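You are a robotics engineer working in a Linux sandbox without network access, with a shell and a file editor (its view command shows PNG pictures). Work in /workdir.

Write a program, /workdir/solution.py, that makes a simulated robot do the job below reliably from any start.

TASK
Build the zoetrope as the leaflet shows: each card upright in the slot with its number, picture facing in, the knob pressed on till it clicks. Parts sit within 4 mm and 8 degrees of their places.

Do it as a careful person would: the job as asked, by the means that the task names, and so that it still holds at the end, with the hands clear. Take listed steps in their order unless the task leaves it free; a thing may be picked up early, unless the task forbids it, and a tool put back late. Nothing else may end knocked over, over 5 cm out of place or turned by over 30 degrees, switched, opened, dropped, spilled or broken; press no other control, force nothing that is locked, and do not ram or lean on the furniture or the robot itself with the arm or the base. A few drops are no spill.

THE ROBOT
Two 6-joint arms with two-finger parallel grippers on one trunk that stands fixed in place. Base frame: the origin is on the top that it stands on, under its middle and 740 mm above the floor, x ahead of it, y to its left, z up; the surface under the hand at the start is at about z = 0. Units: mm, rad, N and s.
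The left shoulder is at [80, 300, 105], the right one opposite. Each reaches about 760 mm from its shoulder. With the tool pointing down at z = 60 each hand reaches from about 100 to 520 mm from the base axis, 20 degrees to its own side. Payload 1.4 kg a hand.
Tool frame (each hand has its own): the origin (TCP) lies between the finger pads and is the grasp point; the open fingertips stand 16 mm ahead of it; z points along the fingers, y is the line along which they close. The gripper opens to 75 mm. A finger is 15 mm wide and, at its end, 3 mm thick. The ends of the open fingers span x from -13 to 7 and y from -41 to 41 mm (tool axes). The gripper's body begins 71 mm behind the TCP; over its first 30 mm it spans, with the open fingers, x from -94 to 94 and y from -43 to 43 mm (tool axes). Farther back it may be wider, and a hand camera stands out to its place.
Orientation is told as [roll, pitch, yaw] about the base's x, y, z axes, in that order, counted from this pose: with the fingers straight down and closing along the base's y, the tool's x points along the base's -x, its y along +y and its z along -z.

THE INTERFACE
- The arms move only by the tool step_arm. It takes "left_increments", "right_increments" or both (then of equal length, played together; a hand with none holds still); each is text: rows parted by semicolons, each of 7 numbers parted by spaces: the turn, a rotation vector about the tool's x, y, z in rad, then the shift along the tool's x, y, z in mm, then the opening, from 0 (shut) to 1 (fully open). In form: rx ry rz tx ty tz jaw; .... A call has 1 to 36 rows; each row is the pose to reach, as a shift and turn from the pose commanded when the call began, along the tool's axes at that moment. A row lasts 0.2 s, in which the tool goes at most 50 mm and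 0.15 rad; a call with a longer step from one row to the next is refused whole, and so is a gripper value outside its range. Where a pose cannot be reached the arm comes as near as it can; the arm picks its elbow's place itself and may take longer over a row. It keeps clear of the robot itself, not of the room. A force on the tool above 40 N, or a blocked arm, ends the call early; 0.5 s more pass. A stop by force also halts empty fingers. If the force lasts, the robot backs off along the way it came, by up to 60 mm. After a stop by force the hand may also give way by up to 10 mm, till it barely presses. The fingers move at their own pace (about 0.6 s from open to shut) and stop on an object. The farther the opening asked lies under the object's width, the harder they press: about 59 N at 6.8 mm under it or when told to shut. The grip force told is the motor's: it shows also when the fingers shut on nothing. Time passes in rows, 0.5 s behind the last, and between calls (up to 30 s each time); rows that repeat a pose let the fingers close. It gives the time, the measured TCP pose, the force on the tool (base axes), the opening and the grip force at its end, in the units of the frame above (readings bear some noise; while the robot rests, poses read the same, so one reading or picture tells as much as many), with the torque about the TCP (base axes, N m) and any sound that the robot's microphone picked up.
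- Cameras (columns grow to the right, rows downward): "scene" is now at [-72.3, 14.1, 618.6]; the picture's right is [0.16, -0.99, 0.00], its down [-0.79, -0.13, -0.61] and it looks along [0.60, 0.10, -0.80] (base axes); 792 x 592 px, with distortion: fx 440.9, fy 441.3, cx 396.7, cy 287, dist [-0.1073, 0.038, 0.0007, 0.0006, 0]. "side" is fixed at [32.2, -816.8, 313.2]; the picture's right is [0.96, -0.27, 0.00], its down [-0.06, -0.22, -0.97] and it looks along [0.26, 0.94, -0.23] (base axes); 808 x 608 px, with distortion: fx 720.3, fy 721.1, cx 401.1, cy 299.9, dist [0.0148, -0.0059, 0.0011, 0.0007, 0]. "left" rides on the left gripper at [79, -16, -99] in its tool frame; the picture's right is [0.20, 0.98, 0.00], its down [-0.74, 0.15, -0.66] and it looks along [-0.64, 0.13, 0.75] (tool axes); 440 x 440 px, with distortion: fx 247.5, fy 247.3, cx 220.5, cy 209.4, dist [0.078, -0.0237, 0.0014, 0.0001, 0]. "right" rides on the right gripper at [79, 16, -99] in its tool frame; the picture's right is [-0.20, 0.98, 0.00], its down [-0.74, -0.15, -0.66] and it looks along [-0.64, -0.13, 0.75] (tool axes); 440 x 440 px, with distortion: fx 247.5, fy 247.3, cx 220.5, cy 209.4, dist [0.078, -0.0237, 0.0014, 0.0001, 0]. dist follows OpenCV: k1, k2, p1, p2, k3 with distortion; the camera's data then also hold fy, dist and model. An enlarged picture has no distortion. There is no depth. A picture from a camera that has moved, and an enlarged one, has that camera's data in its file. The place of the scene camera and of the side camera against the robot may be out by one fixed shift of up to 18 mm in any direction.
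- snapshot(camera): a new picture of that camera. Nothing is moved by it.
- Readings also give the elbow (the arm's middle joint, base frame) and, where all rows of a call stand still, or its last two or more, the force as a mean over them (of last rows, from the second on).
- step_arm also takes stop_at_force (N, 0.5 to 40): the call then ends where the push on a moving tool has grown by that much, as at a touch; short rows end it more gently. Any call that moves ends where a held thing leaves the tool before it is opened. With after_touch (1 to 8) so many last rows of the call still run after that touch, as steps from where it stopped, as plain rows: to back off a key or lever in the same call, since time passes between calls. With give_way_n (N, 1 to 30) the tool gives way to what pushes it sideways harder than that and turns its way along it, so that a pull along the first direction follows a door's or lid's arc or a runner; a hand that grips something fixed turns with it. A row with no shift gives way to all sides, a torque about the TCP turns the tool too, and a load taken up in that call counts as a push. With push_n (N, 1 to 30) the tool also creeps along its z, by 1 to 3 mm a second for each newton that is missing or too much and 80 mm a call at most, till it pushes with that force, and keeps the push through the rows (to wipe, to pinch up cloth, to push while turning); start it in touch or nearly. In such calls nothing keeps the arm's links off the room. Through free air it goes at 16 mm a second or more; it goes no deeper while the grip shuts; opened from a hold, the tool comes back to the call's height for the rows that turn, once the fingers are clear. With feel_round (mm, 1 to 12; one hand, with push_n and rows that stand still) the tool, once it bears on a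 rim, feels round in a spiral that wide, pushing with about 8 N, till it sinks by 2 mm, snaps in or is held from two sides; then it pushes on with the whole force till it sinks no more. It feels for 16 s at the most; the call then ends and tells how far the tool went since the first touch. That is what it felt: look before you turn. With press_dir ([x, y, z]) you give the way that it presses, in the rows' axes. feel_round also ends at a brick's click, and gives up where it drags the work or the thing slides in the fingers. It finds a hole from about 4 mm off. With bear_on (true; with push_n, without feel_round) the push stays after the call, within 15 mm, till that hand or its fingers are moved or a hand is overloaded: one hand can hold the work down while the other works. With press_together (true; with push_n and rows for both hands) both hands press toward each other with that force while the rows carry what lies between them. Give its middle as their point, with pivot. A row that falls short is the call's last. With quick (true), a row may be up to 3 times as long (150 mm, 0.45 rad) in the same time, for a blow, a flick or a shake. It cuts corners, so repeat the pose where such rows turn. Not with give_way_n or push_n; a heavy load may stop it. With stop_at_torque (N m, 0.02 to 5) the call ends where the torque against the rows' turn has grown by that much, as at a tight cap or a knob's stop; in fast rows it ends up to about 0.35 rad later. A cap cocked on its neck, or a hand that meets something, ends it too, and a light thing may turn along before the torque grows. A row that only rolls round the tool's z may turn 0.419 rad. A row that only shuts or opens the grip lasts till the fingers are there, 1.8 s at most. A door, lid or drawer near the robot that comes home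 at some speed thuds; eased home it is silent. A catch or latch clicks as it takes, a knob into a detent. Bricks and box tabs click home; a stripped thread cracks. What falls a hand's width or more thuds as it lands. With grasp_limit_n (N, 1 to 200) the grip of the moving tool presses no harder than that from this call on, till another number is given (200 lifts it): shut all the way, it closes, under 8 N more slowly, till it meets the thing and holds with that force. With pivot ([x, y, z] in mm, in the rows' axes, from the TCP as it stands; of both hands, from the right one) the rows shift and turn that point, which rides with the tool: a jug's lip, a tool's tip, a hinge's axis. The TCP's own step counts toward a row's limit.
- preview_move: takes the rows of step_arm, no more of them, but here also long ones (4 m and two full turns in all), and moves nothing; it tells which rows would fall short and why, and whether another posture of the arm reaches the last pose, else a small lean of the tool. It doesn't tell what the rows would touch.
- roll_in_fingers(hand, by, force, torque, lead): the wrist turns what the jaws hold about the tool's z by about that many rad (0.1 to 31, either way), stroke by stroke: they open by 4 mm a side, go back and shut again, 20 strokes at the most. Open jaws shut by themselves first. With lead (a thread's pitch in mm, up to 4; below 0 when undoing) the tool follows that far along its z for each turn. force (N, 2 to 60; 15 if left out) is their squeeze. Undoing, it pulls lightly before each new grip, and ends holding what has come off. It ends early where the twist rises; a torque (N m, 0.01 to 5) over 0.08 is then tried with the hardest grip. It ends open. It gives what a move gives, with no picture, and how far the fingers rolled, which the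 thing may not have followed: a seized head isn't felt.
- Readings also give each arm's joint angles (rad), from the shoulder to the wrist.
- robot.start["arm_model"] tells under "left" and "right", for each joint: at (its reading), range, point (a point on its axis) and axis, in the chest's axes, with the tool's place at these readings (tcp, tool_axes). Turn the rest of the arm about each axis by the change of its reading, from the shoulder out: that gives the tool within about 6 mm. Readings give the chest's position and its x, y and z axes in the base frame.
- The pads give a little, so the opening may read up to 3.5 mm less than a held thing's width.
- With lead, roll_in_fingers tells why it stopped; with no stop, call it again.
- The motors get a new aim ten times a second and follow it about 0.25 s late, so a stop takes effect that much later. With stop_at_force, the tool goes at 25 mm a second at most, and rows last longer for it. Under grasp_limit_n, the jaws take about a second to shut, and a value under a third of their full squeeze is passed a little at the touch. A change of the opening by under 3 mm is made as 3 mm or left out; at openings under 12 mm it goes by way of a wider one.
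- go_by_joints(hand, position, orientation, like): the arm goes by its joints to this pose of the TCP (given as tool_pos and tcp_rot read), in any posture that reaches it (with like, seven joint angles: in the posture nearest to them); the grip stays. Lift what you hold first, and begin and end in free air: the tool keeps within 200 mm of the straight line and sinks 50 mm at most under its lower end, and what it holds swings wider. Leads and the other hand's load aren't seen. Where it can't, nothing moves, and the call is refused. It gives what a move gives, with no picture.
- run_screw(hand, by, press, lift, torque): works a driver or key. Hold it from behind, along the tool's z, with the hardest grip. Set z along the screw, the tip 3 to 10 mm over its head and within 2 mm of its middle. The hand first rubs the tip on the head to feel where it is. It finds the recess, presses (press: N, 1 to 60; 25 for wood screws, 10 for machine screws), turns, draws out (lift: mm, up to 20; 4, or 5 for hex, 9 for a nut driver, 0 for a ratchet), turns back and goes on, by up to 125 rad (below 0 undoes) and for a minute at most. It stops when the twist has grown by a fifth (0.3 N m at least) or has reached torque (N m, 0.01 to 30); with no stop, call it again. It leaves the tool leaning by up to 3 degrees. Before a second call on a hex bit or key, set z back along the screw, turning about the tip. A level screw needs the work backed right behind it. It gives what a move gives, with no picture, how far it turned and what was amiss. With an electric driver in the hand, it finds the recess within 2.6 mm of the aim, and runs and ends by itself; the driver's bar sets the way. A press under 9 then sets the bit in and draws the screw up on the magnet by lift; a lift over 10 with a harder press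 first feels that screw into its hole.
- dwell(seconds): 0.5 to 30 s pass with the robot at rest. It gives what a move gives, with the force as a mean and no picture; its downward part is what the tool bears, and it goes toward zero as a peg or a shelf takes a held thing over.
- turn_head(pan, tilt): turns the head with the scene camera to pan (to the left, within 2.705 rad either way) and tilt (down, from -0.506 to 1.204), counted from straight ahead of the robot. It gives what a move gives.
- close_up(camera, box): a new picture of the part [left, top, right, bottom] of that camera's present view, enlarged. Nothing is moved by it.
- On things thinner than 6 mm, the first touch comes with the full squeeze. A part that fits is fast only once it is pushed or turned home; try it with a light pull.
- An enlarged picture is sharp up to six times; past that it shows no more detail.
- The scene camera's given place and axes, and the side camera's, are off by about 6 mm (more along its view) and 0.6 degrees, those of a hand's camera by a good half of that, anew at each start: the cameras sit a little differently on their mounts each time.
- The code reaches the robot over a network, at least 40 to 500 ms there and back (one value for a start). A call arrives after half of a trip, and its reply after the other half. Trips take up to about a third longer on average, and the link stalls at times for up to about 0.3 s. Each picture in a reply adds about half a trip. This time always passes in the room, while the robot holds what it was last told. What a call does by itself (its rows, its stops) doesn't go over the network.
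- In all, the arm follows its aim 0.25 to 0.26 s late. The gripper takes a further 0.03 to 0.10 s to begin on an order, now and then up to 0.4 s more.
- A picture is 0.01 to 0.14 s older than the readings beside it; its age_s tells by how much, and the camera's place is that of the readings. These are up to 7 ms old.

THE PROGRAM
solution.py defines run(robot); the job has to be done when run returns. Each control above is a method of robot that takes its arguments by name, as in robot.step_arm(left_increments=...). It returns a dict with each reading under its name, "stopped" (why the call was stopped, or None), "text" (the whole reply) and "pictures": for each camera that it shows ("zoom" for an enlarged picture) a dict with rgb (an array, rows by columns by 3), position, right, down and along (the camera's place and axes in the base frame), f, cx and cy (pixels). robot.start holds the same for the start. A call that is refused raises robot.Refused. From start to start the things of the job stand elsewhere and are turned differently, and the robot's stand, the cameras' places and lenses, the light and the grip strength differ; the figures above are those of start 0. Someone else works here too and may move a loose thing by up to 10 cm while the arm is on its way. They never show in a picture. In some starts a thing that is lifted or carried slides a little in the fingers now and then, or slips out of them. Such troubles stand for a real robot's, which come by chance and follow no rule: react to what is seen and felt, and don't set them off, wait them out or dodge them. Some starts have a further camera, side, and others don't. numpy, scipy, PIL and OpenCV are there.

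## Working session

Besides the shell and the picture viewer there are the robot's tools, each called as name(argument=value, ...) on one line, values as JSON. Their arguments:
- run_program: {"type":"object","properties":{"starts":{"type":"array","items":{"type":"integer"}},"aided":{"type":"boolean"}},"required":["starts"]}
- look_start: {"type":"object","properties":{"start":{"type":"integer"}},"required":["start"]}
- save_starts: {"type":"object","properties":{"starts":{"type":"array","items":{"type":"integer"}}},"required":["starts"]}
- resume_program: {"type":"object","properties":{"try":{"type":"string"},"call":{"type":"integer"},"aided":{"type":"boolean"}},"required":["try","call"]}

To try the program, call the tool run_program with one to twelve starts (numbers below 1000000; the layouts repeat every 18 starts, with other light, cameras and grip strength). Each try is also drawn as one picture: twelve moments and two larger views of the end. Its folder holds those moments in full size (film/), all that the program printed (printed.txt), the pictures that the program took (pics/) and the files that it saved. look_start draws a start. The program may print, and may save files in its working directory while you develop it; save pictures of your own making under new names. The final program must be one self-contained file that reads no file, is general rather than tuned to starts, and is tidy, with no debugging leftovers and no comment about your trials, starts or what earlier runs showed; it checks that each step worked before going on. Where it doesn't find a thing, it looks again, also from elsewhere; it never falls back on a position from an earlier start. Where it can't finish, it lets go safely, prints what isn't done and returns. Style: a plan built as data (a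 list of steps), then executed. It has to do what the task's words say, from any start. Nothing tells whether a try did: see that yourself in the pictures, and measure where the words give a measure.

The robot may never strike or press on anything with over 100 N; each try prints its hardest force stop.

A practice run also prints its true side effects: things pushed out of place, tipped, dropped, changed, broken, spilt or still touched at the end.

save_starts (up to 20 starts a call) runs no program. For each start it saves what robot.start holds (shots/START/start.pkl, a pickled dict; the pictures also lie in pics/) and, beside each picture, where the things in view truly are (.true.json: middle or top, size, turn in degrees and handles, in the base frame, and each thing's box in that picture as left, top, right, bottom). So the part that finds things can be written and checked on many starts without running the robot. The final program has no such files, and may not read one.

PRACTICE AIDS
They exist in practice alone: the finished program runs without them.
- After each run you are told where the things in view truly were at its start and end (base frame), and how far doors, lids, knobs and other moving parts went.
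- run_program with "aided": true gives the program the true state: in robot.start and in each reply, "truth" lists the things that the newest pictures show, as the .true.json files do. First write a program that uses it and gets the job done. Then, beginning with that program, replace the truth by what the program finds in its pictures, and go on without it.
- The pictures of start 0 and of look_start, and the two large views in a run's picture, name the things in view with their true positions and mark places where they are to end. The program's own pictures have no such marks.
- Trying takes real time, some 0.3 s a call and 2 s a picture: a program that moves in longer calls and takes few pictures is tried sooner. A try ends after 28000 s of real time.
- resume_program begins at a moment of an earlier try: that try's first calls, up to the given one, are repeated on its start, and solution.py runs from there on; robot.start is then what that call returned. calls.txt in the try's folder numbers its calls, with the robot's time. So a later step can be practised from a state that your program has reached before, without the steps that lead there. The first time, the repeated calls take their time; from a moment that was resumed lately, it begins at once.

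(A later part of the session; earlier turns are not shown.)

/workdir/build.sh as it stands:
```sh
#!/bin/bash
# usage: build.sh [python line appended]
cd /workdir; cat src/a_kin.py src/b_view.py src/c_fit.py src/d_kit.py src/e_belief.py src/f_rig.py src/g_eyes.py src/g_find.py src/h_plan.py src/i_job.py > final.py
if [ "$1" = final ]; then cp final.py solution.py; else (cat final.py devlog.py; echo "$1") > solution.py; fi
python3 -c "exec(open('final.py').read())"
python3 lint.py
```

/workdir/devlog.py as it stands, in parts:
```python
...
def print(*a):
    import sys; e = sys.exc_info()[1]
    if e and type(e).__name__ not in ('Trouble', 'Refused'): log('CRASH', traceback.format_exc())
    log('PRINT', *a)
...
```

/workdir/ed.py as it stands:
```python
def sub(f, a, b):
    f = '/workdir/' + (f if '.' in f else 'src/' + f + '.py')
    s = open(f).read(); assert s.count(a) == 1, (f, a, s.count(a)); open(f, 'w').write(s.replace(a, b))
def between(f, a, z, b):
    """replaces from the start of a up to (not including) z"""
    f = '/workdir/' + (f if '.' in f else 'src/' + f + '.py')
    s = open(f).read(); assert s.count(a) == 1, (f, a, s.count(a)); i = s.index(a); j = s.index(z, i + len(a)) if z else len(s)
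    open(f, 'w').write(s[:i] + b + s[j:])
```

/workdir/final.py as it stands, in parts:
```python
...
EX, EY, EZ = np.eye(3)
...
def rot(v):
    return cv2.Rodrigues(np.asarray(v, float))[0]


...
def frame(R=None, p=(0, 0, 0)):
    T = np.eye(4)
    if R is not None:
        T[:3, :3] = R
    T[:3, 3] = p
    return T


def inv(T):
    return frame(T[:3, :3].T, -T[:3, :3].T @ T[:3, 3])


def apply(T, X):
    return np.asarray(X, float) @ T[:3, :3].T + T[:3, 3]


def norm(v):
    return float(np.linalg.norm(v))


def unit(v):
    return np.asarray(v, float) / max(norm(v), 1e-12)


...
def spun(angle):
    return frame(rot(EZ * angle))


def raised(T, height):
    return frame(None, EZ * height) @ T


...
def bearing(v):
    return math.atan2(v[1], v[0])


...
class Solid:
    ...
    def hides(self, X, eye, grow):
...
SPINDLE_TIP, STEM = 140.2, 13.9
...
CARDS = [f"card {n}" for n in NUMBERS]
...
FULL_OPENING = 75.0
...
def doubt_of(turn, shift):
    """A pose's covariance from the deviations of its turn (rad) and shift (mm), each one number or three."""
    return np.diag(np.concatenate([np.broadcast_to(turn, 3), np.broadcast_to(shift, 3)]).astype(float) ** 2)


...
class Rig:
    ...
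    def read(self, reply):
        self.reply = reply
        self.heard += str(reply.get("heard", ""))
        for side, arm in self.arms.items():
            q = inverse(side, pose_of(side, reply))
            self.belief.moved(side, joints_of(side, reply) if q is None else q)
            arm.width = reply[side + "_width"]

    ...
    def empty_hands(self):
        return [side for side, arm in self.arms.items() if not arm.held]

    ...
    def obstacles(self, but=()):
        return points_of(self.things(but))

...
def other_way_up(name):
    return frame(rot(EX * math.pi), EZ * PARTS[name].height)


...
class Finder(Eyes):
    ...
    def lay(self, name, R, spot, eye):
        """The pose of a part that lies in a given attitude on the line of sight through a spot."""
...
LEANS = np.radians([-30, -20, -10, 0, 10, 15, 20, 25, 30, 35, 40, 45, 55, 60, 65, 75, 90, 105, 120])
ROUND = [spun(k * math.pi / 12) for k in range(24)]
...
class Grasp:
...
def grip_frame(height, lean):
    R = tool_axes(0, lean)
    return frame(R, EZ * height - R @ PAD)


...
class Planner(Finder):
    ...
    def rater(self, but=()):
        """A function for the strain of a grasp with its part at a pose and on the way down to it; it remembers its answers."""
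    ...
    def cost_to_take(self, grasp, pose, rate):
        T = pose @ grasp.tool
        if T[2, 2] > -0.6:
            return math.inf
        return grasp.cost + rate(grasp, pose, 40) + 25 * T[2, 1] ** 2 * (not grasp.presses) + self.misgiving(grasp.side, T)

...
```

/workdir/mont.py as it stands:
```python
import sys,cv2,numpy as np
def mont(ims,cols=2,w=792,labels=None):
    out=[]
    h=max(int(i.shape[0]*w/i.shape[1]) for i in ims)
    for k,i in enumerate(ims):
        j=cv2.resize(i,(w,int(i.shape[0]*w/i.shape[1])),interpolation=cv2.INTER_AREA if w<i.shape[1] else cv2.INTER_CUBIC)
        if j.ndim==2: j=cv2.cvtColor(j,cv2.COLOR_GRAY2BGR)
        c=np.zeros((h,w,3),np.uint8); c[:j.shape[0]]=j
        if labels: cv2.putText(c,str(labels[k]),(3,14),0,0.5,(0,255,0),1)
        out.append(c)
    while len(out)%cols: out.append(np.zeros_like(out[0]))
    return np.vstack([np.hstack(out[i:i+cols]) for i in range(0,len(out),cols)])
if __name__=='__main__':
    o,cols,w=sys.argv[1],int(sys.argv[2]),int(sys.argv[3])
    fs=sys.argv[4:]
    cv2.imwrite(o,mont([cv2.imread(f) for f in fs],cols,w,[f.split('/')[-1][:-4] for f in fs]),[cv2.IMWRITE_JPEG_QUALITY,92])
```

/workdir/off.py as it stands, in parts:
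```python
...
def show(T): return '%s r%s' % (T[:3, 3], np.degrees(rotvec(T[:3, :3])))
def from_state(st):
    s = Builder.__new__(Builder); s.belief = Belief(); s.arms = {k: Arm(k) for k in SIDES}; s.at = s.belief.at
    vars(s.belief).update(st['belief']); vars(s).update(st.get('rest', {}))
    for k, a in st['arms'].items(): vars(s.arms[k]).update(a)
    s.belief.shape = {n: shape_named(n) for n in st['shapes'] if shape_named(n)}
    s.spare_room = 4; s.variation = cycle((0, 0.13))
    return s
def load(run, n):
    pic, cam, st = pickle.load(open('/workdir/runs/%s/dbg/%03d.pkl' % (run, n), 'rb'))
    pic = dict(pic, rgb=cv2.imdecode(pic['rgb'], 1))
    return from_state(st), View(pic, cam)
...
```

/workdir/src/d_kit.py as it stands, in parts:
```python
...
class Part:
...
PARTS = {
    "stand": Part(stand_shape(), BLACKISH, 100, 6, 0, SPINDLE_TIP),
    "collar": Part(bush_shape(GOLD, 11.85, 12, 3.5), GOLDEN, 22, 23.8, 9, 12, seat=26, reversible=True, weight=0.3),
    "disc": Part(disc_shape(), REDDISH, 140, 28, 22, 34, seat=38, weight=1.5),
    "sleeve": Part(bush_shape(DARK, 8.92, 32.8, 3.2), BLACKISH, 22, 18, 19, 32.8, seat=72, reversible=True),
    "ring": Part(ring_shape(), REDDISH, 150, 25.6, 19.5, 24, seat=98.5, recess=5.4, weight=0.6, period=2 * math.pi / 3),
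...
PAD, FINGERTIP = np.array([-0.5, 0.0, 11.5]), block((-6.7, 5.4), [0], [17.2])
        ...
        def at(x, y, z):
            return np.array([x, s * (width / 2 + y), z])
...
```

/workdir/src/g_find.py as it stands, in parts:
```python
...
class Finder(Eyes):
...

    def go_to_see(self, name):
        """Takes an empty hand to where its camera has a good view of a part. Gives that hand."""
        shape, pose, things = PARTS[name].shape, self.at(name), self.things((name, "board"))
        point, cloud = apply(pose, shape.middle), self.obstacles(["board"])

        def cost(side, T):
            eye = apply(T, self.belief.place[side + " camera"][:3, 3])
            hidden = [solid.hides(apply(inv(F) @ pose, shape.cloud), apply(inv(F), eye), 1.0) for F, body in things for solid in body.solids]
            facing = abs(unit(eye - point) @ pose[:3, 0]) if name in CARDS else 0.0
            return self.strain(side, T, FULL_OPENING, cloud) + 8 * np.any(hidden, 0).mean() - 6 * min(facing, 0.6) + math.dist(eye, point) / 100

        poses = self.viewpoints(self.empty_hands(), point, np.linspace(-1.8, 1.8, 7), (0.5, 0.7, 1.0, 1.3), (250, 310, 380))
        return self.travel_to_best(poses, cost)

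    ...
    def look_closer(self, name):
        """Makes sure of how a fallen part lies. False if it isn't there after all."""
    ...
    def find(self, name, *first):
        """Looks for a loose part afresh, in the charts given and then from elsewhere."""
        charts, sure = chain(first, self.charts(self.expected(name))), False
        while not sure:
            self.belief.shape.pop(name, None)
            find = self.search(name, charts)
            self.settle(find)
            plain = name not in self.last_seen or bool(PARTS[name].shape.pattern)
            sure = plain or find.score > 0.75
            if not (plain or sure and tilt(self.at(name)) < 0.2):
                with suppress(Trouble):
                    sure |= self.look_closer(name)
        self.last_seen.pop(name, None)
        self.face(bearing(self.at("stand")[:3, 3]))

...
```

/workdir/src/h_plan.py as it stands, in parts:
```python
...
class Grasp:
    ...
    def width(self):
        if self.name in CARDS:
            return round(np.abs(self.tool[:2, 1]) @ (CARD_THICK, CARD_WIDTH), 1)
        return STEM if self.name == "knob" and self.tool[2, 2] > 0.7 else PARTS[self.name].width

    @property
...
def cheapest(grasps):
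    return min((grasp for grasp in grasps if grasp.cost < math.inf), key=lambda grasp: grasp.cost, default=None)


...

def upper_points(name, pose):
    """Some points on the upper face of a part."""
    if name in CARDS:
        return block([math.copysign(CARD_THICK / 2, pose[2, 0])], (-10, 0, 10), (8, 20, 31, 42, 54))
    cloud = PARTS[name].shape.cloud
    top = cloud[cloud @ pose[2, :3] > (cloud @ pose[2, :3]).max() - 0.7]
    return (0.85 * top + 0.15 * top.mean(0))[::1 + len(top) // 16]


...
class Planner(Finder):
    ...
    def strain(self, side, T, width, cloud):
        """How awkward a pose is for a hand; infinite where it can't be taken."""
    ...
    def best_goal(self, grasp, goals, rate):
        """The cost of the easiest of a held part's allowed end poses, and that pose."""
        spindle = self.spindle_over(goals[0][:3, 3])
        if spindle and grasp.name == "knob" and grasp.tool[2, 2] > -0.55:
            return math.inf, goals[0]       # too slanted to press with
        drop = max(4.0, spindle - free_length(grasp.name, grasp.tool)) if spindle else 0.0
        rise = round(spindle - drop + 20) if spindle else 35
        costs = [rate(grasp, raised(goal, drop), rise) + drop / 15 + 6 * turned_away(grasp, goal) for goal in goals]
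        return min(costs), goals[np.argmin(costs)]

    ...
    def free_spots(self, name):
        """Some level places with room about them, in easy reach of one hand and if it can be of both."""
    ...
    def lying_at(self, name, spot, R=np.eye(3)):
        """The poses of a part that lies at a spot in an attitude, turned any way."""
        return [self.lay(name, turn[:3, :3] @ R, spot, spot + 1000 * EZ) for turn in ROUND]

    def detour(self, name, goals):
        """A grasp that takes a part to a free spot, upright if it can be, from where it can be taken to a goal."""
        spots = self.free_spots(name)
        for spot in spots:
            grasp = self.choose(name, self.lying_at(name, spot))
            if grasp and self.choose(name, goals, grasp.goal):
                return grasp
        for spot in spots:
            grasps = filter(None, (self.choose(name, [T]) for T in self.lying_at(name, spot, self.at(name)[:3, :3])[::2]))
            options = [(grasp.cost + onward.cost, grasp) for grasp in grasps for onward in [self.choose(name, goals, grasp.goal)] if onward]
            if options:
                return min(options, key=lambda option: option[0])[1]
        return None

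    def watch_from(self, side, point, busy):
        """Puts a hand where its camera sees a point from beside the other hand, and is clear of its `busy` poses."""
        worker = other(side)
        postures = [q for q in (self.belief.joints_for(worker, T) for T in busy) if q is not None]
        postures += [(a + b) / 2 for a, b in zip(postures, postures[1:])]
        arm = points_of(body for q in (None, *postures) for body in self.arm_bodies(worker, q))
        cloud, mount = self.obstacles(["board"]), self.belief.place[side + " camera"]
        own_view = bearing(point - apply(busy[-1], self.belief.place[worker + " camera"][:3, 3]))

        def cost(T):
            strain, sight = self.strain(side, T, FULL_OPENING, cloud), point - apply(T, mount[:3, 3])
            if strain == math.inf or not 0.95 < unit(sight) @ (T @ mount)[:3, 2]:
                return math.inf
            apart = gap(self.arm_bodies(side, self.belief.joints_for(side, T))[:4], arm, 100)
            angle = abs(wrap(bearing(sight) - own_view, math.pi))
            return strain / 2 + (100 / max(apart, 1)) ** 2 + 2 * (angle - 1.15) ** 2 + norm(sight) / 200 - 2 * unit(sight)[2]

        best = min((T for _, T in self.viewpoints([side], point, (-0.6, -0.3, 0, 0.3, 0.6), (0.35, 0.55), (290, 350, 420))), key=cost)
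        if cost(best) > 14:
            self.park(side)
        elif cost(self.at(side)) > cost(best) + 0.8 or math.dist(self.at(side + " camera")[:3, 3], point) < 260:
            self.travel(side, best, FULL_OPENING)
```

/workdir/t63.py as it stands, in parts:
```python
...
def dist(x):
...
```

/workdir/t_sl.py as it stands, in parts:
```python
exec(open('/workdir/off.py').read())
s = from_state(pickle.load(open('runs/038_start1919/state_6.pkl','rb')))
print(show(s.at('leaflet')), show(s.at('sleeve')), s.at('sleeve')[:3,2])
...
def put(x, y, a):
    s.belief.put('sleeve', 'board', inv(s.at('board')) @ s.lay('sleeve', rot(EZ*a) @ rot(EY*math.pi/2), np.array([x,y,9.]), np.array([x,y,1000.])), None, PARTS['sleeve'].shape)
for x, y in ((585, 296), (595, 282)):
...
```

```bash
cd /workdir && sed -i 's/), None, PARTS/), doubt_of(0.01, 1), PARTS/' t_sl.py && python3 t_sl.py; cat > t_lf.py <<'E'
exec(open('/workdir/off.py').read())
for f in sorted(glob.glob('runs/0[34]*/state_6.pkl'))[-45:]:
    s = from_state(pickle.load(open(f,'rb'))); n = int(f.split('start')[1].split('/')[0])
    print('%d:%.0f' % (n % 18, s.belief.place['leaflet'][1,3]), end='  ')
E
python3 t_lf.py
```

```text
[351.9  48.4   9.5] r[-0.   0.1  0.3] [555.5 390.    8.3] r[ 124.2    6.6 -124.1] [-1.  -0.1 -0. ]
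choose None 0.07079243659973145
detour None 3.481736660003662
drag ('left', np.float64(7.151502880867328), array([-32.5,  56.3,   0. ])) 0.4584181308746338
0 105 [ 0.4 -0.  -0.9] roll 0.26 [-0.1  0.8  1.1  0.8  0.  -0.8] margin 0.72 [-13, 39, 18, 40] head -2.1 strain inf inf
0 120 [ 0.4 -0.4 -0.9] roll 0.00 [ 0.1  0.8  1.1  0.8 -0.4 -0.8] margin 0.72 [-15, 25, 26, 40] head 1.0 strain inf inf
0 120 [ 0.5 -0.2 -0.8] roll 0.26 [-0.   0.6  1.4  0.4 -0.2 -0.8] margin 1.09 [-13, 21, 40, 40] head -3.0 strain inf inf
1 -30 [ 0.7 -0.5 -0.5] roll 0.26 [ 0.2  0.5  1.9 -0.3 -0.7 -0.8] margin 0.84 [-1, 4, 40, 40] head -3.0 strain inf inf
1 -30 [ 0.6 -0.6 -0.5] roll 0.00 [ 0.2  0.6  1.7 -0.  -0.8 -0.7] margin 0.71 [4, 4, 40, 40] head 0.9 strain inf inf
1 -30 [ 0.5 -0.7 -0.5] roll -0.26 [ 0.2  0.7  1.5  0.2 -1.  -0.6] margin 0.58 [14, 3, 40, 40] head -3.0 strain inf inf
1 30 [ 0.6 -0.6 -0.5] roll -0.00 [ 0.3  0.7  1.9 -0.2 -0.9  2.4] margin -0.31 [10, 40, 13, 40] head -54.8 strain inf inf
1 30 [ 0.5 -0.7 -0.5] roll 0.26 [ 0.3  0.8  1.8  0.  -1.   2.5] margin -0.40 [14, 40, 22, 40] head -54.1 strain inf inf
1 30 [ 0.7 -0.5 -0.5] roll -0.26 [ 0.3  0.7  2.  -0.4 -0.8  2.3] margin -0.20 [3, 40, 4, 40] head -64.1 strain inf inf
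1 35 [ 0.6 -0.6 -0.6] roll -0.00 [ 0.3  0.7  1.9 -0.1 -0.8  2.3] margin -0.25 [12, 40, 15, 40] head -44.5 strain inf inf
1 35 [ 0.5 -0.7 -0.6] roll 0.26 [ 0.3  0.8  1.7  0.2 -0.9  2.4] margin -0.31 [12, 40, 26, 40] head -44.2 strain inf inf
1 35 [ 0.7 -0.5 -0.6] roll -0.26 [ 0.3  0.7  2.  -0.3 -0.7  2.2] margin -0.17 [8, 40, 5, 40] head -54.2 strain inf inf
1 40 [ 0.5 -0.5 -0.6] roll -0.00 [ 0.3  0.7  1.8  0.1 -0.7  2.3] margin -0.21 [9, 40, 19, 40] head -33.9 strain inf inf
1 40 [ 0.4 -0.7 -0.6] roll 0.26 [ 0.3  0.8  1.6  0.4 -0.8  2.3] margin -0.25 [3, 40, 27, 40] head -33.9 strain inf inf
1 40 [ 0.7 -0.4 -0.6] roll -0.26 [ 0.2  0.6  2.  -0.2 -0.6  2.2] margin -0.14 [11, 40, 15, 40] head -43.9 strain inf inf
1 45 [ 0.5 -0.5 -0.7] roll -0.00 [ 0.3  0.7  1.8  0.2 -0.6  2.2] margin -0.18 [1, 29, 32, 40] head -23.0 strain inf inf
1 45 [ 0.4 -0.6 -0.7] roll 0.26 [ 0.3  0.8  1.5  0.5 -0.8  2.3] margin -0.21 [2, 40, 40, 40] head -23.4 strain inf inf
1 45 [ 0.6 -0.4 -0.7] roll -0.26 [ 0.2  0.6  1.9 -0.1 -0.5  2.2] margin -0.13 [7, 34, 28, 40] head -33.4 strain inf inf
1 55 [ 0.4 -0.4 -0.8] roll -0.00 [ 0.2  0.7  1.6  0.5 -0.5  2.2] margin -0.15 [7, 11, 40, 40] head -0.8 strain inf inf
1 55 [ 0.3 -0.6 -0.8] roll 0.26 [ 0.3  0.8  1.3  0.8 -0.6  2.2] margin -0.15 [11, 30, 40, 40] head -3.3 strain inf inf
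1 55 [ 0.6 -0.3 -0.8] roll -0.26 [ 0.2  0.6  1.9  0.1 -0.3  2.2] margin -0.12 [7, 19, 40, 40] head -11.9 strain inf inf
1 60 [ 0.4 -0.4 -0.9] roll -0.00 [ 0.2  0.7  1.5  0.6 -0.4  2.2] margin -0.15 [6, 1, 40, 40] head 0.9 strain inf inf
1 60 [ 0.2 -0.5 -0.8] roll 0.26 [ 0.2  0.9  1.2  0.9 -0.6  2.2] margin -0.13 [11, 28, 40, 40] head -3.1 strain inf inf
1 60 [ 0.5 -0.2 -0.8] roll -0.26 [ 0.2  0.6  1.8  0.2 -0.3  2.2] margin -0.13 [3, 12, 40, 40] head -3.1 strain inf inf
1 65 [ 0.3 -0.3 -0.9] roll -0.00 [ 0.2  0.7  1.5  0.7 -0.3  2.2] margin -0.15 [6, -6, 40, 40] head 1.1 strain inf inf
1 65 [ 0.1 -0.5 -0.9] roll 0.26 [ 0.2  0.9  1.1  1.1 -0.5  2.2] margin -0.12 [10, 25, 40, 40] head -2.8 strain inf inf
1 65 [ 0.5 -0.1 -0.9] roll -0.26 [ 0.1  0.6  1.7  0.3 -0.2  2.2] margin -0.14 [0, 5, 40, 40] head -2.8 strain inf inf
1 75 [ 0.2 -0.2 -1. ] roll -0.00 [ 0.1  0.8  1.3  0.9 -0.2  2.2] margin -0.17 [3, -5, 40, 40] head 1.8 strain inf inf
1 75 [ 0.  -0.4 -0.9] roll 0.26 [ 0.2  1.   0.8  1.3 -0.3  2.2] margin -0.12 [6, 28, 40, 40] head -2.2 strain inf inf
1 75 [ 0.4 -0.  -0.9] roll -0.26 [ 0.1  0.6  1.6  0.6 -0.   2.2] margin -0.18 [-5, -4, 40, 40] head -2.2 strain inf inf
1 90 [ 0. -0. -1.] roll -0.00 [0.1 1.  0.8 1.3 0.  2.3] margin -0.22 [-4, 2, 32, 40] head 3.2 strain inf inf
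1 90 [ 0.2  0.2 -1. ] roll -0.26 [-0.   0.7  1.3  0.9  0.2  2.3] margin -0.28 [-5, -1, 40, 40] head -0.8 strain inf inf
1 105 [-0.   0.4 -0.9] roll -0.26 [-0.1  1.   0.8  1.4  0.4  2.5] margin -0.41 [-15, -5, 16, 40] head -2.1 strain inf inf
choose None 0.06318092346191406
detour None 3.443148612976074
drag ('left', np.float64(7.779935086514741), array([-32.5,  56.3,   0. ])) 0.37419843673706055
0 105 [ 0.4 -0.  -0.9] roll 0.26 [-0.1  0.9  1.   0.9  0.  -0.7] margin 0.67 [-16, 36, 14, 40] head -2.1 strain inf inf
0 120 [ 0.4 -0.4 -0.9] roll 0.00 [ 0.   0.9  1.   0.8 -0.4 -0.7] margin 0.70 [-16, 40, 14, 40] head 1.0 strain inf inf
0 120 [ 0.5 -0.2 -0.8] roll 0.26 [-0.   0.7  1.4  0.5 -0.2 -0.8] margin 1.07 [-16, 36, 33, 40] head -3.0 strain inf inf
1 -30 [ 0.7 -0.5 -0.5] roll 0.26 [ 0.1  0.6  1.9 -0.3 -0.7 -0.7] margin 0.87 [-5, 7, 40, 40] head -3.0 strain inf inf
1 -30 [ 0.6 -0.6 -0.5] roll 0.00 [ 0.2  0.6  1.7 -0.  -0.8 -0.6] margin 0.73 [-5, 3, 40, 40] head 0.9 strain inf inf
1 -30 [ 0.5 -0.7 -0.5] roll -0.26 [ 0.2  0.8  1.5  0.2 -0.9 -0.5] margin 0.60 [1, 0, 40, 40] head -3.0 strain inf inf
1 30 [ 0.6 -0.6 -0.5] roll -0.00 [ 0.3  0.8  1.9 -0.2 -0.8  2.4] margin -0.35 [6, 40, 5, 40] head -54.8 strain inf inf
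1 30 [ 0.5 -0.7 -0.5] roll 0.26 [ 0.3  0.8  1.8 -0.  -0.9  2.5] margin -0.45 [9, 40, 12, 40] head -54.1 strain inf inf
1 30 [ 0.7 -0.5 -0.5] roll -0.26 [ 0.2  0.7  2.  -0.5 -0.7  2.3] margin -0.24 [4, 40, -2, 40] head -64.1 strain inf inf
1 35 [ 0.6 -0.6 -0.6] roll -0.00 [ 0.2  0.7  1.8 -0.1 -0.8  2.4] margin -0.30 [3, 40, 13, 40] head -44.5 strain inf inf
1 35 [ 0.5 -0.7 -0.6] roll 0.26 [ 0.3  0.8  1.7  0.2 -0.9  2.4] margin -0.37 [9, 40, 21, 40] head -44.2 strain inf inf
1 35 [ 0.7 -0.5 -0.6] roll -0.26 [ 0.2  0.7  2.  -0.3 -0.7  2.3] margin -0.20 [4, 40, 5, 40] head -54.2 strain inf inf
1 40 [ 0.5 -0.5 -0.6] roll -0.00 [ 0.2  0.7  1.8  0.1 -0.7  2.3] margin -0.25 [1, 28, 20, 40] head -33.9 strain inf inf
1 40 [ 0.4 -0.7 -0.6] roll 0.26 [ 0.3  0.8  1.6  0.4 -0.8  2.4] margin -0.30 [9, 31, 28, 40] head -33.9 strain inf inf
1 40 [ 0.7 -0.4 -0.6] roll -0.26 [ 0.2  0.6  1.9 -0.2 -0.6  2.2] margin -0.18 [4, 33, 13, 40] head -43.9 strain inf inf
1 45 [ 0.5 -0.5 -0.7] roll -0.00 [ 0.2  0.7  1.7  0.2 -0.6  2.3] margin -0.22 [0, 17, 29, 40] head -23.0 strain inf inf
1 45 [ 0.4 -0.6 -0.7] roll 0.26 [ 0.2  0.8  1.5  0.5 -0.8  2.3] margin -0.26 [9, 28, 40, 40] head -23.4 strain inf inf
1 45 [ 0.6 -0.4 -0.7] roll -0.26 [ 0.2  0.6  1.9 -0.1 -0.5  2.2] margin -0.16 [1, 23, 23, 40] head -33.4 strain inf inf
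1 55 [ 0.4 -0.4 -0.8] roll -0.00 [ 0.2  0.7  1.6  0.5 -0.5  2.3] margin -0.19 [0, -2, 40, 40] head -0.8 strain inf inf
1 55 [ 0.3 -0.6 -0.8] roll 0.26 [ 0.2  0.8  1.3  0.8 -0.6  2.3] margin -0.19 [4, 25, 40, 40] head -3.3 strain inf inf
1 55 [ 0.6 -0.3 -0.8] roll -0.26 [ 0.1  0.6  1.8  0.1 -0.3  2.2] margin -0.16 [-2, 10, 40, 40] head -11.9 strain inf inf
1 60 [ 0.4 -0.4 -0.9] roll -0.00 [ 0.2  0.7  1.5  0.6 -0.4  2.2] margin -0.19 [0, -9, 40, 40] head 0.9 strain inf inf
1 60 [ 0.2 -0.5 -0.8] roll 0.26 [ 0.2  0.9  1.2  0.9 -0.6  2.2] margin -0.17 [2, 24, 40, 40] head -3.1 strain inf inf
1 60 [ 0.5 -0.2 -0.8] roll -0.26 [ 0.1  0.6  1.8  0.2 -0.2  2.2] margin -0.16 [-2, 8, 40, 40] head -3.1 strain inf inf
1 65 [ 0.3 -0.3 -0.9] roll -0.00 [ 0.1  0.7  1.4  0.7 -0.3  2.2] margin -0.19 [-4, -10, 40, 40] head 1.1 strain inf inf
1 65 [ 0.1 -0.5 -0.9] roll 0.26 [ 0.2  0.9  1.1  1.1 -0.5  2.2] margin -0.16 [2, 23, 40, 40] head -2.8 strain inf inf
1 65 [ 0.5 -0.1 -0.9] roll -0.26 [ 0.1  0.6  1.7  0.3 -0.2  2.2] margin -0.18 [-1, 1, 40, 40] head -2.8 strain inf inf
1 75 [ 0.2 -0.2 -1. ] roll -0.00 [ 0.1  0.8  1.2  0.9 -0.2  2.3] margin -0.20 [-8, -6, 40, 40] head 1.8 strain inf inf
1 75 [ 0.  -0.4 -0.9] roll 0.26 [ 0.1  1.1  0.7  1.4 -0.3  2.2] margin -0.16 [-2, 25, 40, 40] head -2.2 strain inf inf
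1 75 [ 0.4 -0.  -0.9] roll -0.26 [ 0.   0.6  1.5  0.6 -0.   2.3] margin -0.21 [-3, -6, 40, 40] head -2.2 strain inf inf
1 90 [ 0. -0. -1.] roll -0.00 [0.  1.  0.7 1.4 0.  2.3] margin -0.25 [-11, 2, 18, 40] head 3.2 strain inf inf
1 90 [ 0.2  0.2 -1. ] roll -0.26 [-0.   0.8  1.2  0.9  0.2  2.4] margin -0.31 [-11, 2, 27, 40] head -0.8 strain inf inf
1 105 [-0.   0.4 -0.9] roll -0.26 [-0.1  1.1  0.6  1.5  0.4  2.5] margin -0.44 [-13, -2, 14, 32] head -2.1 strain inf inf
17:-18  1:0  5:10  4:2  6:2  7:4  0:2  2:48  5:10  6:2  5:10  5:10  13:2  11:18  2:46  13:2  6:2  4:2  15:4  8:2  1:0  12:2  5:10  16:2  9:128  17:-18  10:16  3:-10  14:26  7:2  0:2  11:18  4:2  15:2  8:2  1:0  12:2  16:2  6:2  6:2  16:2  6:2  10:14  16:2  10:16  
```

```bash
cd /workdir && grep -n "BOARD_HALF =\|^PAD\|FINGERTIP =" src/*.py; grep -n "^PARTS" -A14 src/d_kit.py | cut -c1-220; cat > t_sl2.py <<'E'
exec(open('/workdir/off.py').read())
s = from_state(pickle.load(open('runs/038_start1919/state_6.pkl','rb')))
print(show(s.at('board')), show(s.at('stand')))
d = s.at('stand')[:3,3] - (360,30,10)
def put(x, y, a):
    x += d[0]; y += d[1]
    s.belief.put('sleeve', 'board', inv(s.at('board')) @ s.lay('sleeve', rot(EZ*a) @ rot(EY*math.pi/2), np.array([x,y,9.]), np.array([x,y,1000.])), doubt_of(0.01, 1), PARTS['sleeve'].shape)
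def best(leans, yaws):
    rate = s.rater(['sleeve']); c = math.inf
    for over, lean, yaw, k in product((0,1), leans, yaws, (0, 12)):
        P = s.at('sleeve') @ (other_way_up('sleeve') if over else np.eye(4))
        tool = ROUND[k] @ frame(None, EZ*PARTS['sleeve'].grip) @ frame(rot(EX*yaw)) @ grip_frame(0, lean)
        c = min(c, s.cost_to_take(Grasp('sleeve', 'left', tool), P, rate))
    return c
more = np.radians([-75,-60,-50,-40])
for x in (520, 550, 580, 610, 640):
    row = []
    for y in (100, 250, 285, 300, 315, 335, 360, 400, 460):
        if x > 520 and y < 280: row.append(' ' * 6); continue
        t = ''
        for a in range(0, 180, 30):
            put(x, y, math.radians(a))
            t += '.' if best(LEANS, (0,)) < 27 else 'B' if best(more, (0,)) < 27 else 'C' if best([*LEANS, *more], (-0.4, 0.4)) < 27 else 'D' if best([*LEANS, *more], (-0.8, 0.8, -1.2, 1.2, 1.57, -1.57)) < 27 else 'X'
        row.append(t)
    print(x, *row, flush=True)
E
python3 t_sl2.py
```

```text
src/d_kit.py:215:PAD, FINGERTIP = np.array([-0.5, 0.0, 11.5]), block((-6.7, 5.4), [0], [17.2])
192:PARTS = {
193-    "stand": Part(stand_shape(), BLACKISH, 100, 6, 0, SPINDLE_TIP),
194-    "collar": Part(bush_shape(GOLD, 11.85, 12, 3.5), GOLDEN, 22, 23.8, 9, 12, seat=26, reversible=True, weight=0.3),
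195-    "disc": Part(disc_shape(), REDDISH, 140, 28, 22, 34, seat=38, weight=1.5),
196-    "sleeve": Part(bush_shape(DARK, 8.92, 32.8, 3.2), BLACKISH, 22, 18, 19, 32.8, seat=72, reversible=True),
197-    "ring": Part(ring_shape(), REDDISH, 150, 25.6, 19.5, 24, seat=98.5, recess=5.4, weight=0.6, period=2 * math.pi / 3),
198-    "washer": Part(bush_shape(ANY, 9.92, 7.8, 3.3, (1, 2)), WHITISH, 18, 20, 5.5, 7.8, seat=122.5, reversible=True),
199-    "knob": Part(knob_shape(), BROWNISH, 24, 25, 19.5, 25, seat=130.5),
200-    **{name: Part(card_shape(n), BLUISH, 22, CARD_THICK, 51, CARD_HEIGHT) for name, n in zip(CARDS, NUMBERS)},
201-}
202-BOARD, ANY_CARD = board_shape(), card_shape()
203-HOLDER = plain_shape(block((-6, 6), (-13, 0, 13), (0, 10)))
204-PEG = plain_shape(rod((0, 0, 0), (0, 0, 9), 2.5))
205-PEG_PLACES = ((-110, 175, 0), (-110, 110, 0), (-125, 45, 0), (100, 350, 0))
206-LEAFLET = plain_shape([(175 + 0.56 * z + x, y, z - 10) for x in (0, 4) for y in range(-230, 231, 20) for z in range(0, 281, 20)])
[352.   30.4   9.5] r[-0.   0.1  0.3] [350.8  30.4   9.6] r[-0.1  0.   0.3]
520 .CXXXX XXXXXX XXXXXX XXXXXX XXXXXX XXXXXX XXXXXX XXXXXX ......
550               BCD..B DDC..C .BC... ...... ...... ...... ......
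580               DDDC.D DDDC.C CDDC.B .CCC.B ...C.. ...C.. ...CC.
610               XXXXXX DDXC.X DDXC.C .CDC.B ..CD.. ..CDC. ..BCCB
640               XXXXXX XDXX.X XDXX.X .CDDCB .BCDCB BBCDCB BBCDDC
```

```bash
cd /workdir && grep -n "BOARD_HALF" src/d_kit.py | head -2; grep -n "def other_way_up" -A4 src/*.py; grep -n "def shift" -A10 src/e_belief.py; grep -n "def tool_axes" -A4 src/*.py; python3 - <<'E'
t = open('t_sl2.py').read()
t = t[:t.index('more = ')] + '''
def ends():
    rate = s.rater(['sleeve']); c = math.inf
    class G(Grasp):
        opening = 32.8 + 15
    for turn, k in product(ROUND, (-1, 1)):
        tool = frame(None, EZ * 16.4) @ turn @ frame(rot(EX * k * math.pi / 2)) @ frame(None, -PAD)
        c = min(c, s.cost_to_take(G('sleeve', 'left', tool), s.at('sleeve'), rate))
    return c
more = np.radians([-75,-60,-50,-40])
import collections; N = collections.Counter()
for x in (555, 580, 610, 640):
    row = []
    for y in (285, 300, 315, 335, 360, 400, 460):
        t = ''
        for a in range(0, 180, 15):
            put(x, y, math.radians(a))
            if best(LEANS, (0,)) < 27: t += '.'; N['plain'] += 1; continue
            k = ('B' * int(best(more, (0,)) < 27)) + 'E' * int(ends() < 27) + 'C' * int(best(LEANS, (-0.35, 0.35)) < 27) + 'D' * int(best(LEANS, (-0.7, 0.7)) < 27) + 'F' * int(best(more, (-0.35, 0.35)) < 27)
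            N[k] += 1; t += (k + 'X')[0]
        row.append(t)
    print(x, *row, flush=True)
print(N)
for opt in ('', 'B', 'E', 'C', 'CD', 'BE', 'BCF', 'EC', 'ECD', 'BECF', 'BECDF'):
    print(opt, sum(n for k, n in N.items() if k != 'plain' and not set(k) & set(opt)), 'of', sum(N.values()))
'''
open('t_sl3.py', 'w').write(t)
E
python3 t_sl3.py
```

```text
5:BOARD_HALF, BOARD_THICK = np.array([160.0, 400.0]), 10.0
154:        x, y = BOARD_HALF[::-1] if k % 2 else BOARD_HALF
src/g_find.py:23:def other_way_up(name):
src/g_find.py-24-    return frame(rot(EX * math.pi), EZ * PARTS[name].height)
src/g_find.py-25-
src/g_find.py-26-
src/g_find.py-27-def attitudes(name, fallen):
49:    def shift(self, name, move, doubt=0):
50-        """Moves a frame along its own axes."""
51-        rows, A = self.rows[name], adjoint(inv(move))
52-        self.place[name] = self.place[name] @ move
53-        self.P[rows] = A @ self.P[rows]
54-        self.P[:, rows] = self.P[:, rows] @ A.T
55-        self.loosen(name, doubt)
56-
57-    def moved(self, side, q):
58-        way, self.joints[side] = norm(q - self.joints[side]), q
59-        kept = math.exp(-way / 0.12)
src/a_kin.py:89:def tool_axes(heading, lean):
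src/a_kin.py-90-    """Fingers down, closing across the heading, then leaned to point along it."""
src/a_kin.py-91-    return rot(EZ * heading) @ rot(-EY * lean) @ DOWN
src/a_kin.py-92-
src/a_kin.py-93-
[352.   30.4   9.5] r[-0.   0.1  0.3] [350.8  30.4   9.6] r[-0.1  0.   0.3]
555 BEEXDC...BBB EEEEEE...BDD BBEEEE...... ............ ............ ......EE.... .......E....
580 XXXXDDC..CDX XEEXXDC..CDD FEEXXDC..BBD ..EEDDC...B. .....EEE.... .....EEE.... ......EEE...
610 XXXXXXXXXXXX XXXXXDCC.CDD XXEXXDCC.CDD .BEDXDXC.BB. ....EEEE.B.. ....EEEEE... ....B.EEE.BB
640 XXXXXXXXXXXX XXEXXXXC.XXD XXXXXXXC.XXD ..CDDEECFBB. ..BEDXEEFDBB BBBFEXDEXFBB BBBBEEXXCEEB
Counter({'plain': 128, '': 68, 'D': 24, 'ECDF': 19, 'E': 17, 'C': 11, 'BCDF': 8, 'BF': 8, 'BDF': 5, 'ED': 5, 'BECDF': 5, 'EDF': 5, 'CF': 5, 'F': 5, 'DF': 4, 'BCF': 4, 'EF': 4, 'ECD': 3, 'EC': 3, 'CDF': 2, 'BEF': 1, 'CD': 1, 'BEDF': 1})
 208 of 336
B 176 of 336
E 145 of 336
C 147 of 336
CD 103 of 336
BE 120 of 336
BCF 114 of 336
EC 114 of 336
ECD 81 of 336
BECF 92 of 336
BECDF 68 of 336
```

```bash
cd /workdir && P=runs/047_start90011/pics; python3 mont.py v/m.png 5 300 $(for n in 258 259 260 261 262 263 268 269 273 279 228 237 244 248 257; do ls $P/${n}_*.png; done); grep -n "ARM_BASE" src/*.py; sed -n 1,72p src/g_find.py
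```

```text
src/d_kit.py:207:ARM_BASE = plain_shape(block((-45, 0, 45), (-100, -50, 0, 50, 100), (0, 8)), rod((0, 0, 0), (0, 0, 135), 50, 7))
src/f_rig.py:117:        return [(hand, fingers), (hand, arm.camera), *limbs[::-1], (frame(None, FOOT[side] * (1, 1, 0)), ARM_BASE)]


# ---------------------------------------------------------------- finding things

CELL = 2.5
TABLE = np.stack(np.meshgrid(np.arange(-20, 700, CELL), np.arange(-800, 800, CELL), 0.0, indexing="ij"), -1)[:, :, 0]


def likeness(tones, colour):
    low, high = np.transpose(colour)
    return np.clip(np.minimum(tones - low, high - tones) / 0.1 + 0.5, 0, 1).prod(-1)


def nearness(X, point):
    return 1 / (1 + dots(X - point, X - point) / 250 ** 2)


def mark_of(name):
    """The middle of a part's coloured patch."""
    return EZ * 14 if name in ("stand", *CARDS) else PARTS[name].shape.middle


def other_way_up(name):
    return frame(rot(EX * math.pi), EZ * PARTS[name].height)


def attitudes(name, fallen):
    """Groups of ways in which a part may lie, each with its doubt (rad). Of two that fit alike, the earlier one counts."""
    around = [rot(EZ * k * math.pi / 6) for k in range(12)]
    if name in CARDS:
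        upright = around if fallen else [around[0], around[1], around[-1]], (0.01, 0.03, 0.2)
        flat = [rot(EY * s * math.pi / 2) for s in (-1, 1)]
        leaning = [rot(axis * angle) @ R for axis in (EX, EY) for angle in (-1.05, -0.5, 0.5, 1.05, math.pi / 2) for R in flat]
        down = [([turn @ R for turn in around[:6] for R in group], doubt) for group, doubt in ((flat, (0.2, 0.1, 0.1)), (leaning, 0.2))]
        return [upright] + down * fallen
    if PARTS[name].patch > 50:
        return [([np.eye(3)], (0.003, 0.003, 0.02))] + [([np.eye(3)], (0.12, 0.12, 0.02))] * (name != "stand")
    aslant = [turn @ rot(EY * 0.5) for turn in around[::2]]
    lying = [turn @ rot(EY * (math.pi / 2 if PARTS[name].reversible else 1.25)) for turn in around]
    return [([rot(EX * math.pi)], 0.015)] * (not PARTS[name].reversible) + [([np.eye(3)], 0.015), (aslant + lying, (0.22, 0.22, 0.01))]


def read_card(view, M):
    """The name of the card whose outline is at M, by its number (None if that isn't plain), and its pose with top and front put right."""
    readings = [(0.7, None, M)]
    for pose in (M @ flip @ spun(turn) for flip in (frame(), other_way_up(CARDS[0])) for turn in (0, math.pi)):
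        s = 1 if inv(pose)[0, 3] > 0 else -1
        y, z = np.meshgrid(np.arange(-14.5, 14.6, 0.33), np.arange(-9.3 - s, 9.4 + s, 0.33))
        X = np.stack([0 * y + 1.5 * s, s * y, z + card_number(1, s)[1]], -1)
        face = sample(view.blurred(0.8), view.pixels(apply(pose, X))).mean(-1)
        inks = (inked(card_number(n, s)[0], np.stack([y, z], -1)[4:-4, 4:-4]) for n in NUMBERS)
        fits = [float(cv2.matchTemplate(s * face, ink, cv2.TM_CCOEFF_NORMED).max()) for ink in inks]
        if max(fits) > sorted(fits)[-2] + 0.04:
            readings.append((max(fits), CARDS[np.argmax(fits)], pose))
    return max(readings, key=lambda reading: reading[0])[1:]


@dataclass
class Find:
    score: float = 0.0
    name: str = None
    pose: np.ndarray = None
    view: View = None
    unread: bool = False        # a card's outline whose number can't be made out


class Finder(Eyes):
    """Finds things by their colour in a wide view, and then by their outline in an enlarged one."""

    def __init__(self, robot):
        super().__init__(robot)
        self.last_seen, self.variation = {}, cycle((0, 0.13, -0.13))
```

View /workdir/v/m.png

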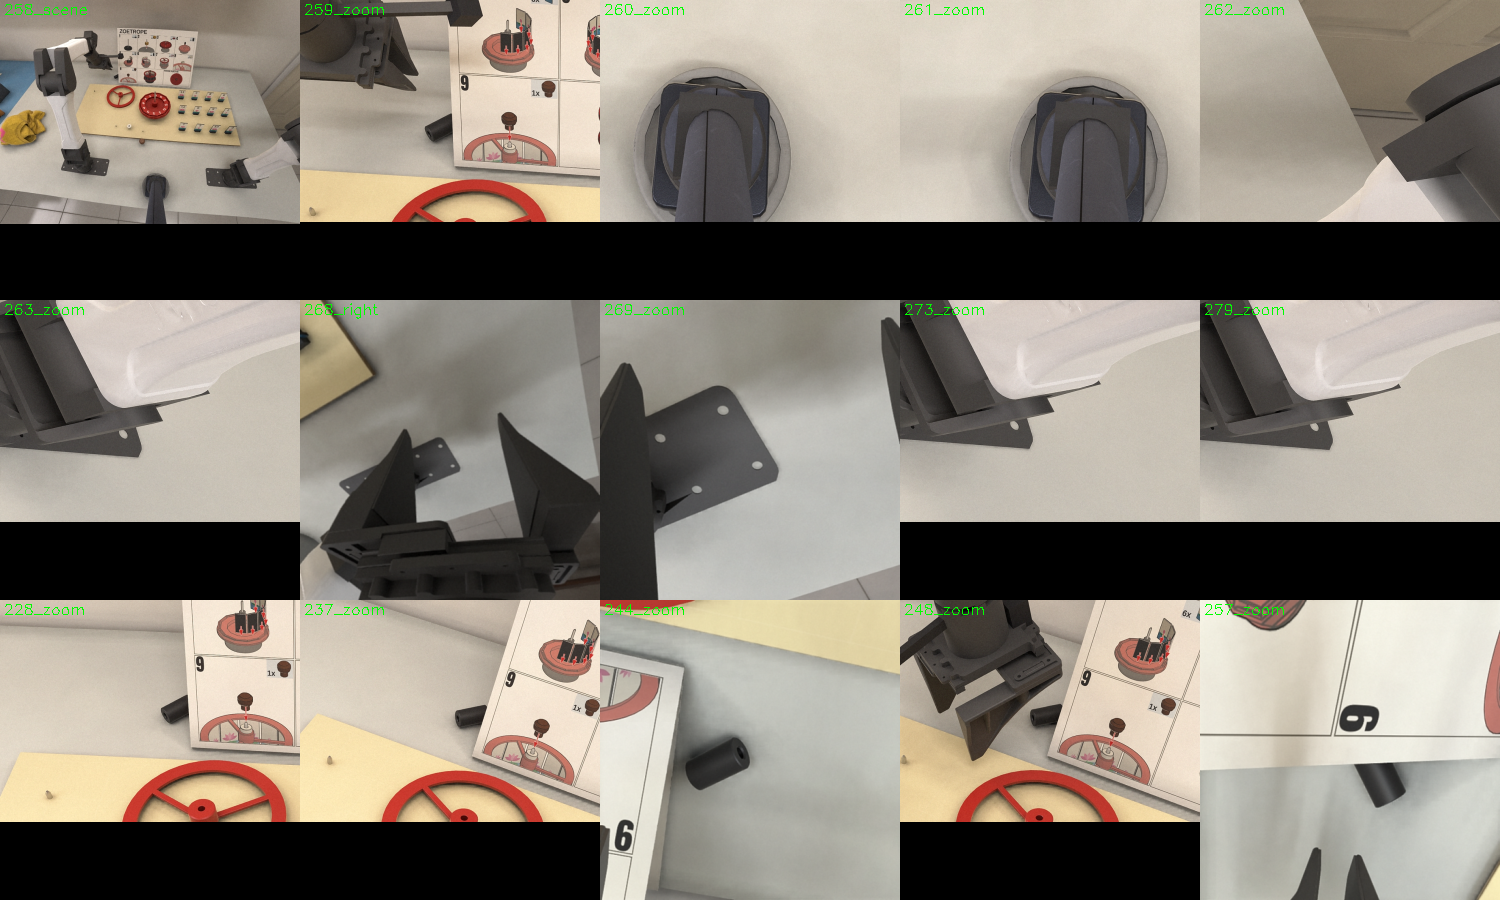

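```bash
cd /workdir && for f in runs/0[234]*/log.txt; do grep -H "REFOUND\|CLOSER\|PICK\|PRINT\|DRAG" $f | grep -B1 -A2 "CLOSER False" | cut -c6-150; done | head -70; grep -h CLOSER runs/0[234]*/log.txt | awk '{print $3}' | sort | uniq -c
```

```text
035_start7457/log.txt:2441 REFOUND left 0.61 card 1 [ 404.5 -178.3   26.1] tilt 62 yaw 95
035_start7457/log.txt:2444 CLOSER False card 1 [ 403.8 -178.5   26.3] tilt 62 yaw 95
035_start7457/log.txt:2460 REFOUND scene 0.26 card 1 [272.2  40.8  37.6] tilt 37 yaw 6
035_start7457/log.txt:2479 REFOUND left 0.26 card 1 [ 427.9 -348.8   29.2] tilt 80 yaw 23

035_start7457/log.txt:2813 REFOUND right 0.60 card 1 [378.7 156.8  52.8] tilt 4 yaw 96
035_start7457/log.txt:2816 CLOSER False card 1 [378.6 156.9  52.7] tilt 4 yaw 96
035_start7457/log.txt:2838 PRINT see that all the cards stand upright in their slots: the card 1 is nowhere to be seen
035_start7457/log.txt:2887 REFOUND left 0.29 card 1 [524.6 203.1  12.9] tilt 100 yaw -179

035_start7457/log.txt:3057 REFOUND left 0.47 card 1 [ 324.6 -192.    31.6] tilt 66 yaw -69
035_start7457/log.txt:3060 CLOSER False card 1 [ 324.5 -192.1   31.7] tilt 66 yaw -69
035_start7457/log.txt:3091 REFOUND left 0.28 card 1 [ 426.  -353.    28.6] tilt 78 yaw 23
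035_start7457/log.txt:3101 REFOUND right 0.31 card 1 [161.2 -10.7  19.5] tilt 90 yaw -27
      3 False
     22 True
```

```bash
cd /workdir && python3 - <<'E'
from ed import sub
sub('src/g_find.py', '''                    sure |= self.look_closer(name)
''', '''                    sure = self.look_closer(name) or sure and find.view.camera != "scene"
''')
sub('src/g_find.py', '''    def go_to_see(self, name):
        """Takes an empty hand to where its camera has a good view of a part. Gives that hand."""
        shape, pose, things = PARTS[name].shape, self.at(name), self.things((name, "board"))
        point, cloud = apply(pose, shape.middle), self.obstacles(["board"])

        def cost(side, T):
            eye = apply(T, self.belief.place[side + " camera"][:3, 3])
            hidden = [solid.hides(apply(inv(F) @ pose, shape.cloud), apply(inv(F), eye), 1.0) for F, body in things for solid in body.solids]
            facing = abs(unit(eye - point) @ pose[:3, 0]) if name in CARDS else 0.0
            return self.strain(side, T, FULL_OPENING, cloud) + 8 * np.any(hidden, 0).mean() - 6 * min(facing, 0.6) + math.dist(eye, point) / 100
''', '''    def eye_at(self, side, T):
        return apply(T, self.belief.place[side + " camera"][:3, 3])

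    def hidden(self, name, eye):
        """The share of a part that other things hide from an eye."""
        X, things = apply(self.at(name), PARTS[name].shape.cloud), self.things((name, "board"))
        return np.any([solid.hides(apply(inv(F), X), apply(inv(F), eye), 1.0) for F, body in things for solid in body.solids], 0).mean()

    def go_to_see(self, name):
        """Takes an empty hand to where its camera has a good view of a part. Gives that hand."""
        pose, cloud = self.at(name), self.obstacles(["board"])
        point = apply(pose, PARTS[name].shape.middle)

        def cost(side, T):
            eye = self.eye_at(side, T)
            facing = abs(unit(eye - point) @ pose[:3, 0]) if name in CARDS else 0.0
            return self.strain(side, T, FULL_OPENING, cloud) + 8 * self.hidden(name, eye) - 6 * min(facing, 0.6) + math.dist(eye, point) / 100
''')
sub('src/h_plan.py', '''        return STEM if self.name == "knob" and self.tool[2, 2] > 0.7 else PARTS[self.name].width
''', '''        if self.name == "knob" and self.tool[2, 2] > 0.7:
            return STEM
        part, closing = PARTS[self.name], self.tool[:3, 1]
        return part.width if self.square else round(part.width * norm(closing[:2]) + part.height * abs(closing[2]), 1)

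    @property
    def square(self):
        """Whether the fingers close across the part's axis."""
        return abs(self.tool[2, 1]) < 0.35
''')
sub('src/h_plan.py', '''def upper_points(name, pose):
''', '''def pinches_of(name, side, pose):
    """Grasps of a lying bush from any side. Those across it or by its ends cost least, since the others may turn it."""
    level = frame(rot(EZ * bearing(pose[:3, 2])), apply(pose, PARTS[name].shape.middle))
    for turn, lean in product(range(16), np.radians(range(-48, 49, 12))):
        tool = inv(pose) @ level @ spun(turn * math.pi / 8) @ grip_frame(0, lean)
        yield Grasp(name, side, tool, cost=2 * lean ** 2 + 12 * abs(tool[2, 1]) * norm(tool[:2, 1]))


def upper_points(name, pose):
''')
sub('src/h_plan.py', '''        if spindle and grasp.name == "knob" and grasp.tool[2, 2] > -0.55:
            return math.inf, goals[0]       # too slanted to press with
''', '''        if spindle and (abs(grasp.tool[2, 1]) > 0.6 or grasp.name == "knob" and grasp.tool[2, 2] > -0.55):
            return math.inf, goals[0]       # a finger covers the bore, or the hand is too slanted to press with
''')
sub('src/h_plan.py', '''                return min(options, key=lambda option: option[0])[1]
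        return None
''', '''                return min(options, key=lambda option: option[0])[1]
        return self.choose_pinch(name, spots) if spots and PARTS[name].reversible and abs(self.at(name)[2, 2]) < 0.5 else None

    def choose_pinch(self, name, spots):
        """Any grasp at all that takes a lying bush to one of some spots, or None."""
        pose, rate = self.at(name), self.rater([name])
        grasps = [replace(g, cost=self.cost_to_take(g, pose, rate)) for side in self.empty_hands() for g in pinches_of(name, side, pose)]
        grasp = cheapest(replace(g, cost=g.cost + 20 * self.hidden(name, self.eye_at(g.side, raised(pose @ g.tool, 40))))
                         for g in grasps if g.cost < math.inf)
        if not grasp:
            return None
        onward, goal = self.best_goal(grasp, [T for spot in spots for T in self.lying_at(name, spot, pose[:3, :3])], rate)
        return cheapest([replace(grasp, cost=grasp.cost + onward, goal=goal)])
''')
sub('src/h_plan.py', '''        own_view = bearing(point - apply(busy[-1], self.belief.place[worker + " camera"][:3, 3]))
''', '''        own_view = bearing(point - self.eye_at(worker, busy[-1]))
''')
t = open('t_sl2.py').read()
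t = t[:t.index('more = ')] + '''
import collections; N = collections.Counter()
for x, y in ((585, 296), (595, 282)):
    put(x, y, -math.pi/4); t = time.time(); g = s.choose_pinch('sleeve', s.free_spots('sleeve')); print(g and (g.side, g.cost, g.width, g.tool[2, 1], (s.at('sleeve') @ g.tool)[:3, :3].T, g.goal[:3, 3]), time.time() - t)
for x in (555, 580, 610, 640):
    row = []
    for y in (285, 300, 315, 335, 360, 400, 460):
        t = ''
        for a in range(0, 180, 15):
            put(x, y, math.radians(a))
            if best(LEANS, (0,)) < 27: k = '.'
            else:
                g = s.choose_pinch('sleeve', s.free_spots('sleeve')); k = 'X' if not g else 'x' if g.cost > 27 else str(round(math.asin(min(1, abs(g.tool[2, 1]))) / math.pi * 8))
            N[k] += 1; t += k
        row.append(t)
    print(x, *row, flush=True)
print(N)
'''
open('t_sl3.py', 'w').write(t)
E
./build.sh "LAST=6"; python3 t_sl3.py
```

```text
unused: [] lines 2747 longest 152
[352.   30.4   9.5] r[-0.   0.1  0.3] [350.8  30.4   9.6] r[-0.1  0.   0.3]
None 0.08266329765319824
None 0.05555891990661621
555 244421...003 344444...113 044444...... ............ ............ ......44.... .......4....
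580 XXXXXXx..xXX 34X32X1..12X 3444321..012 ..44433...0. .....444.... .....444.... ......444...
610 XXXXXXXXXXXX 3XX3XX1X.1XX 3X43X21X.1X2 .0433211.11. ....4444.4.. ....44444... ....0.444.40
640 XXXXXXXXXXXX XX4XX2XX.XX2 XX4XX2XX.XX2 ..1X44X1310. ..0144444300 000134444310 000013444431
Counter({'.': 128, '4': 65, 'X': 64, '1': 23, '3': 21, '0': 20, '2': 13, 'x': 2})
```

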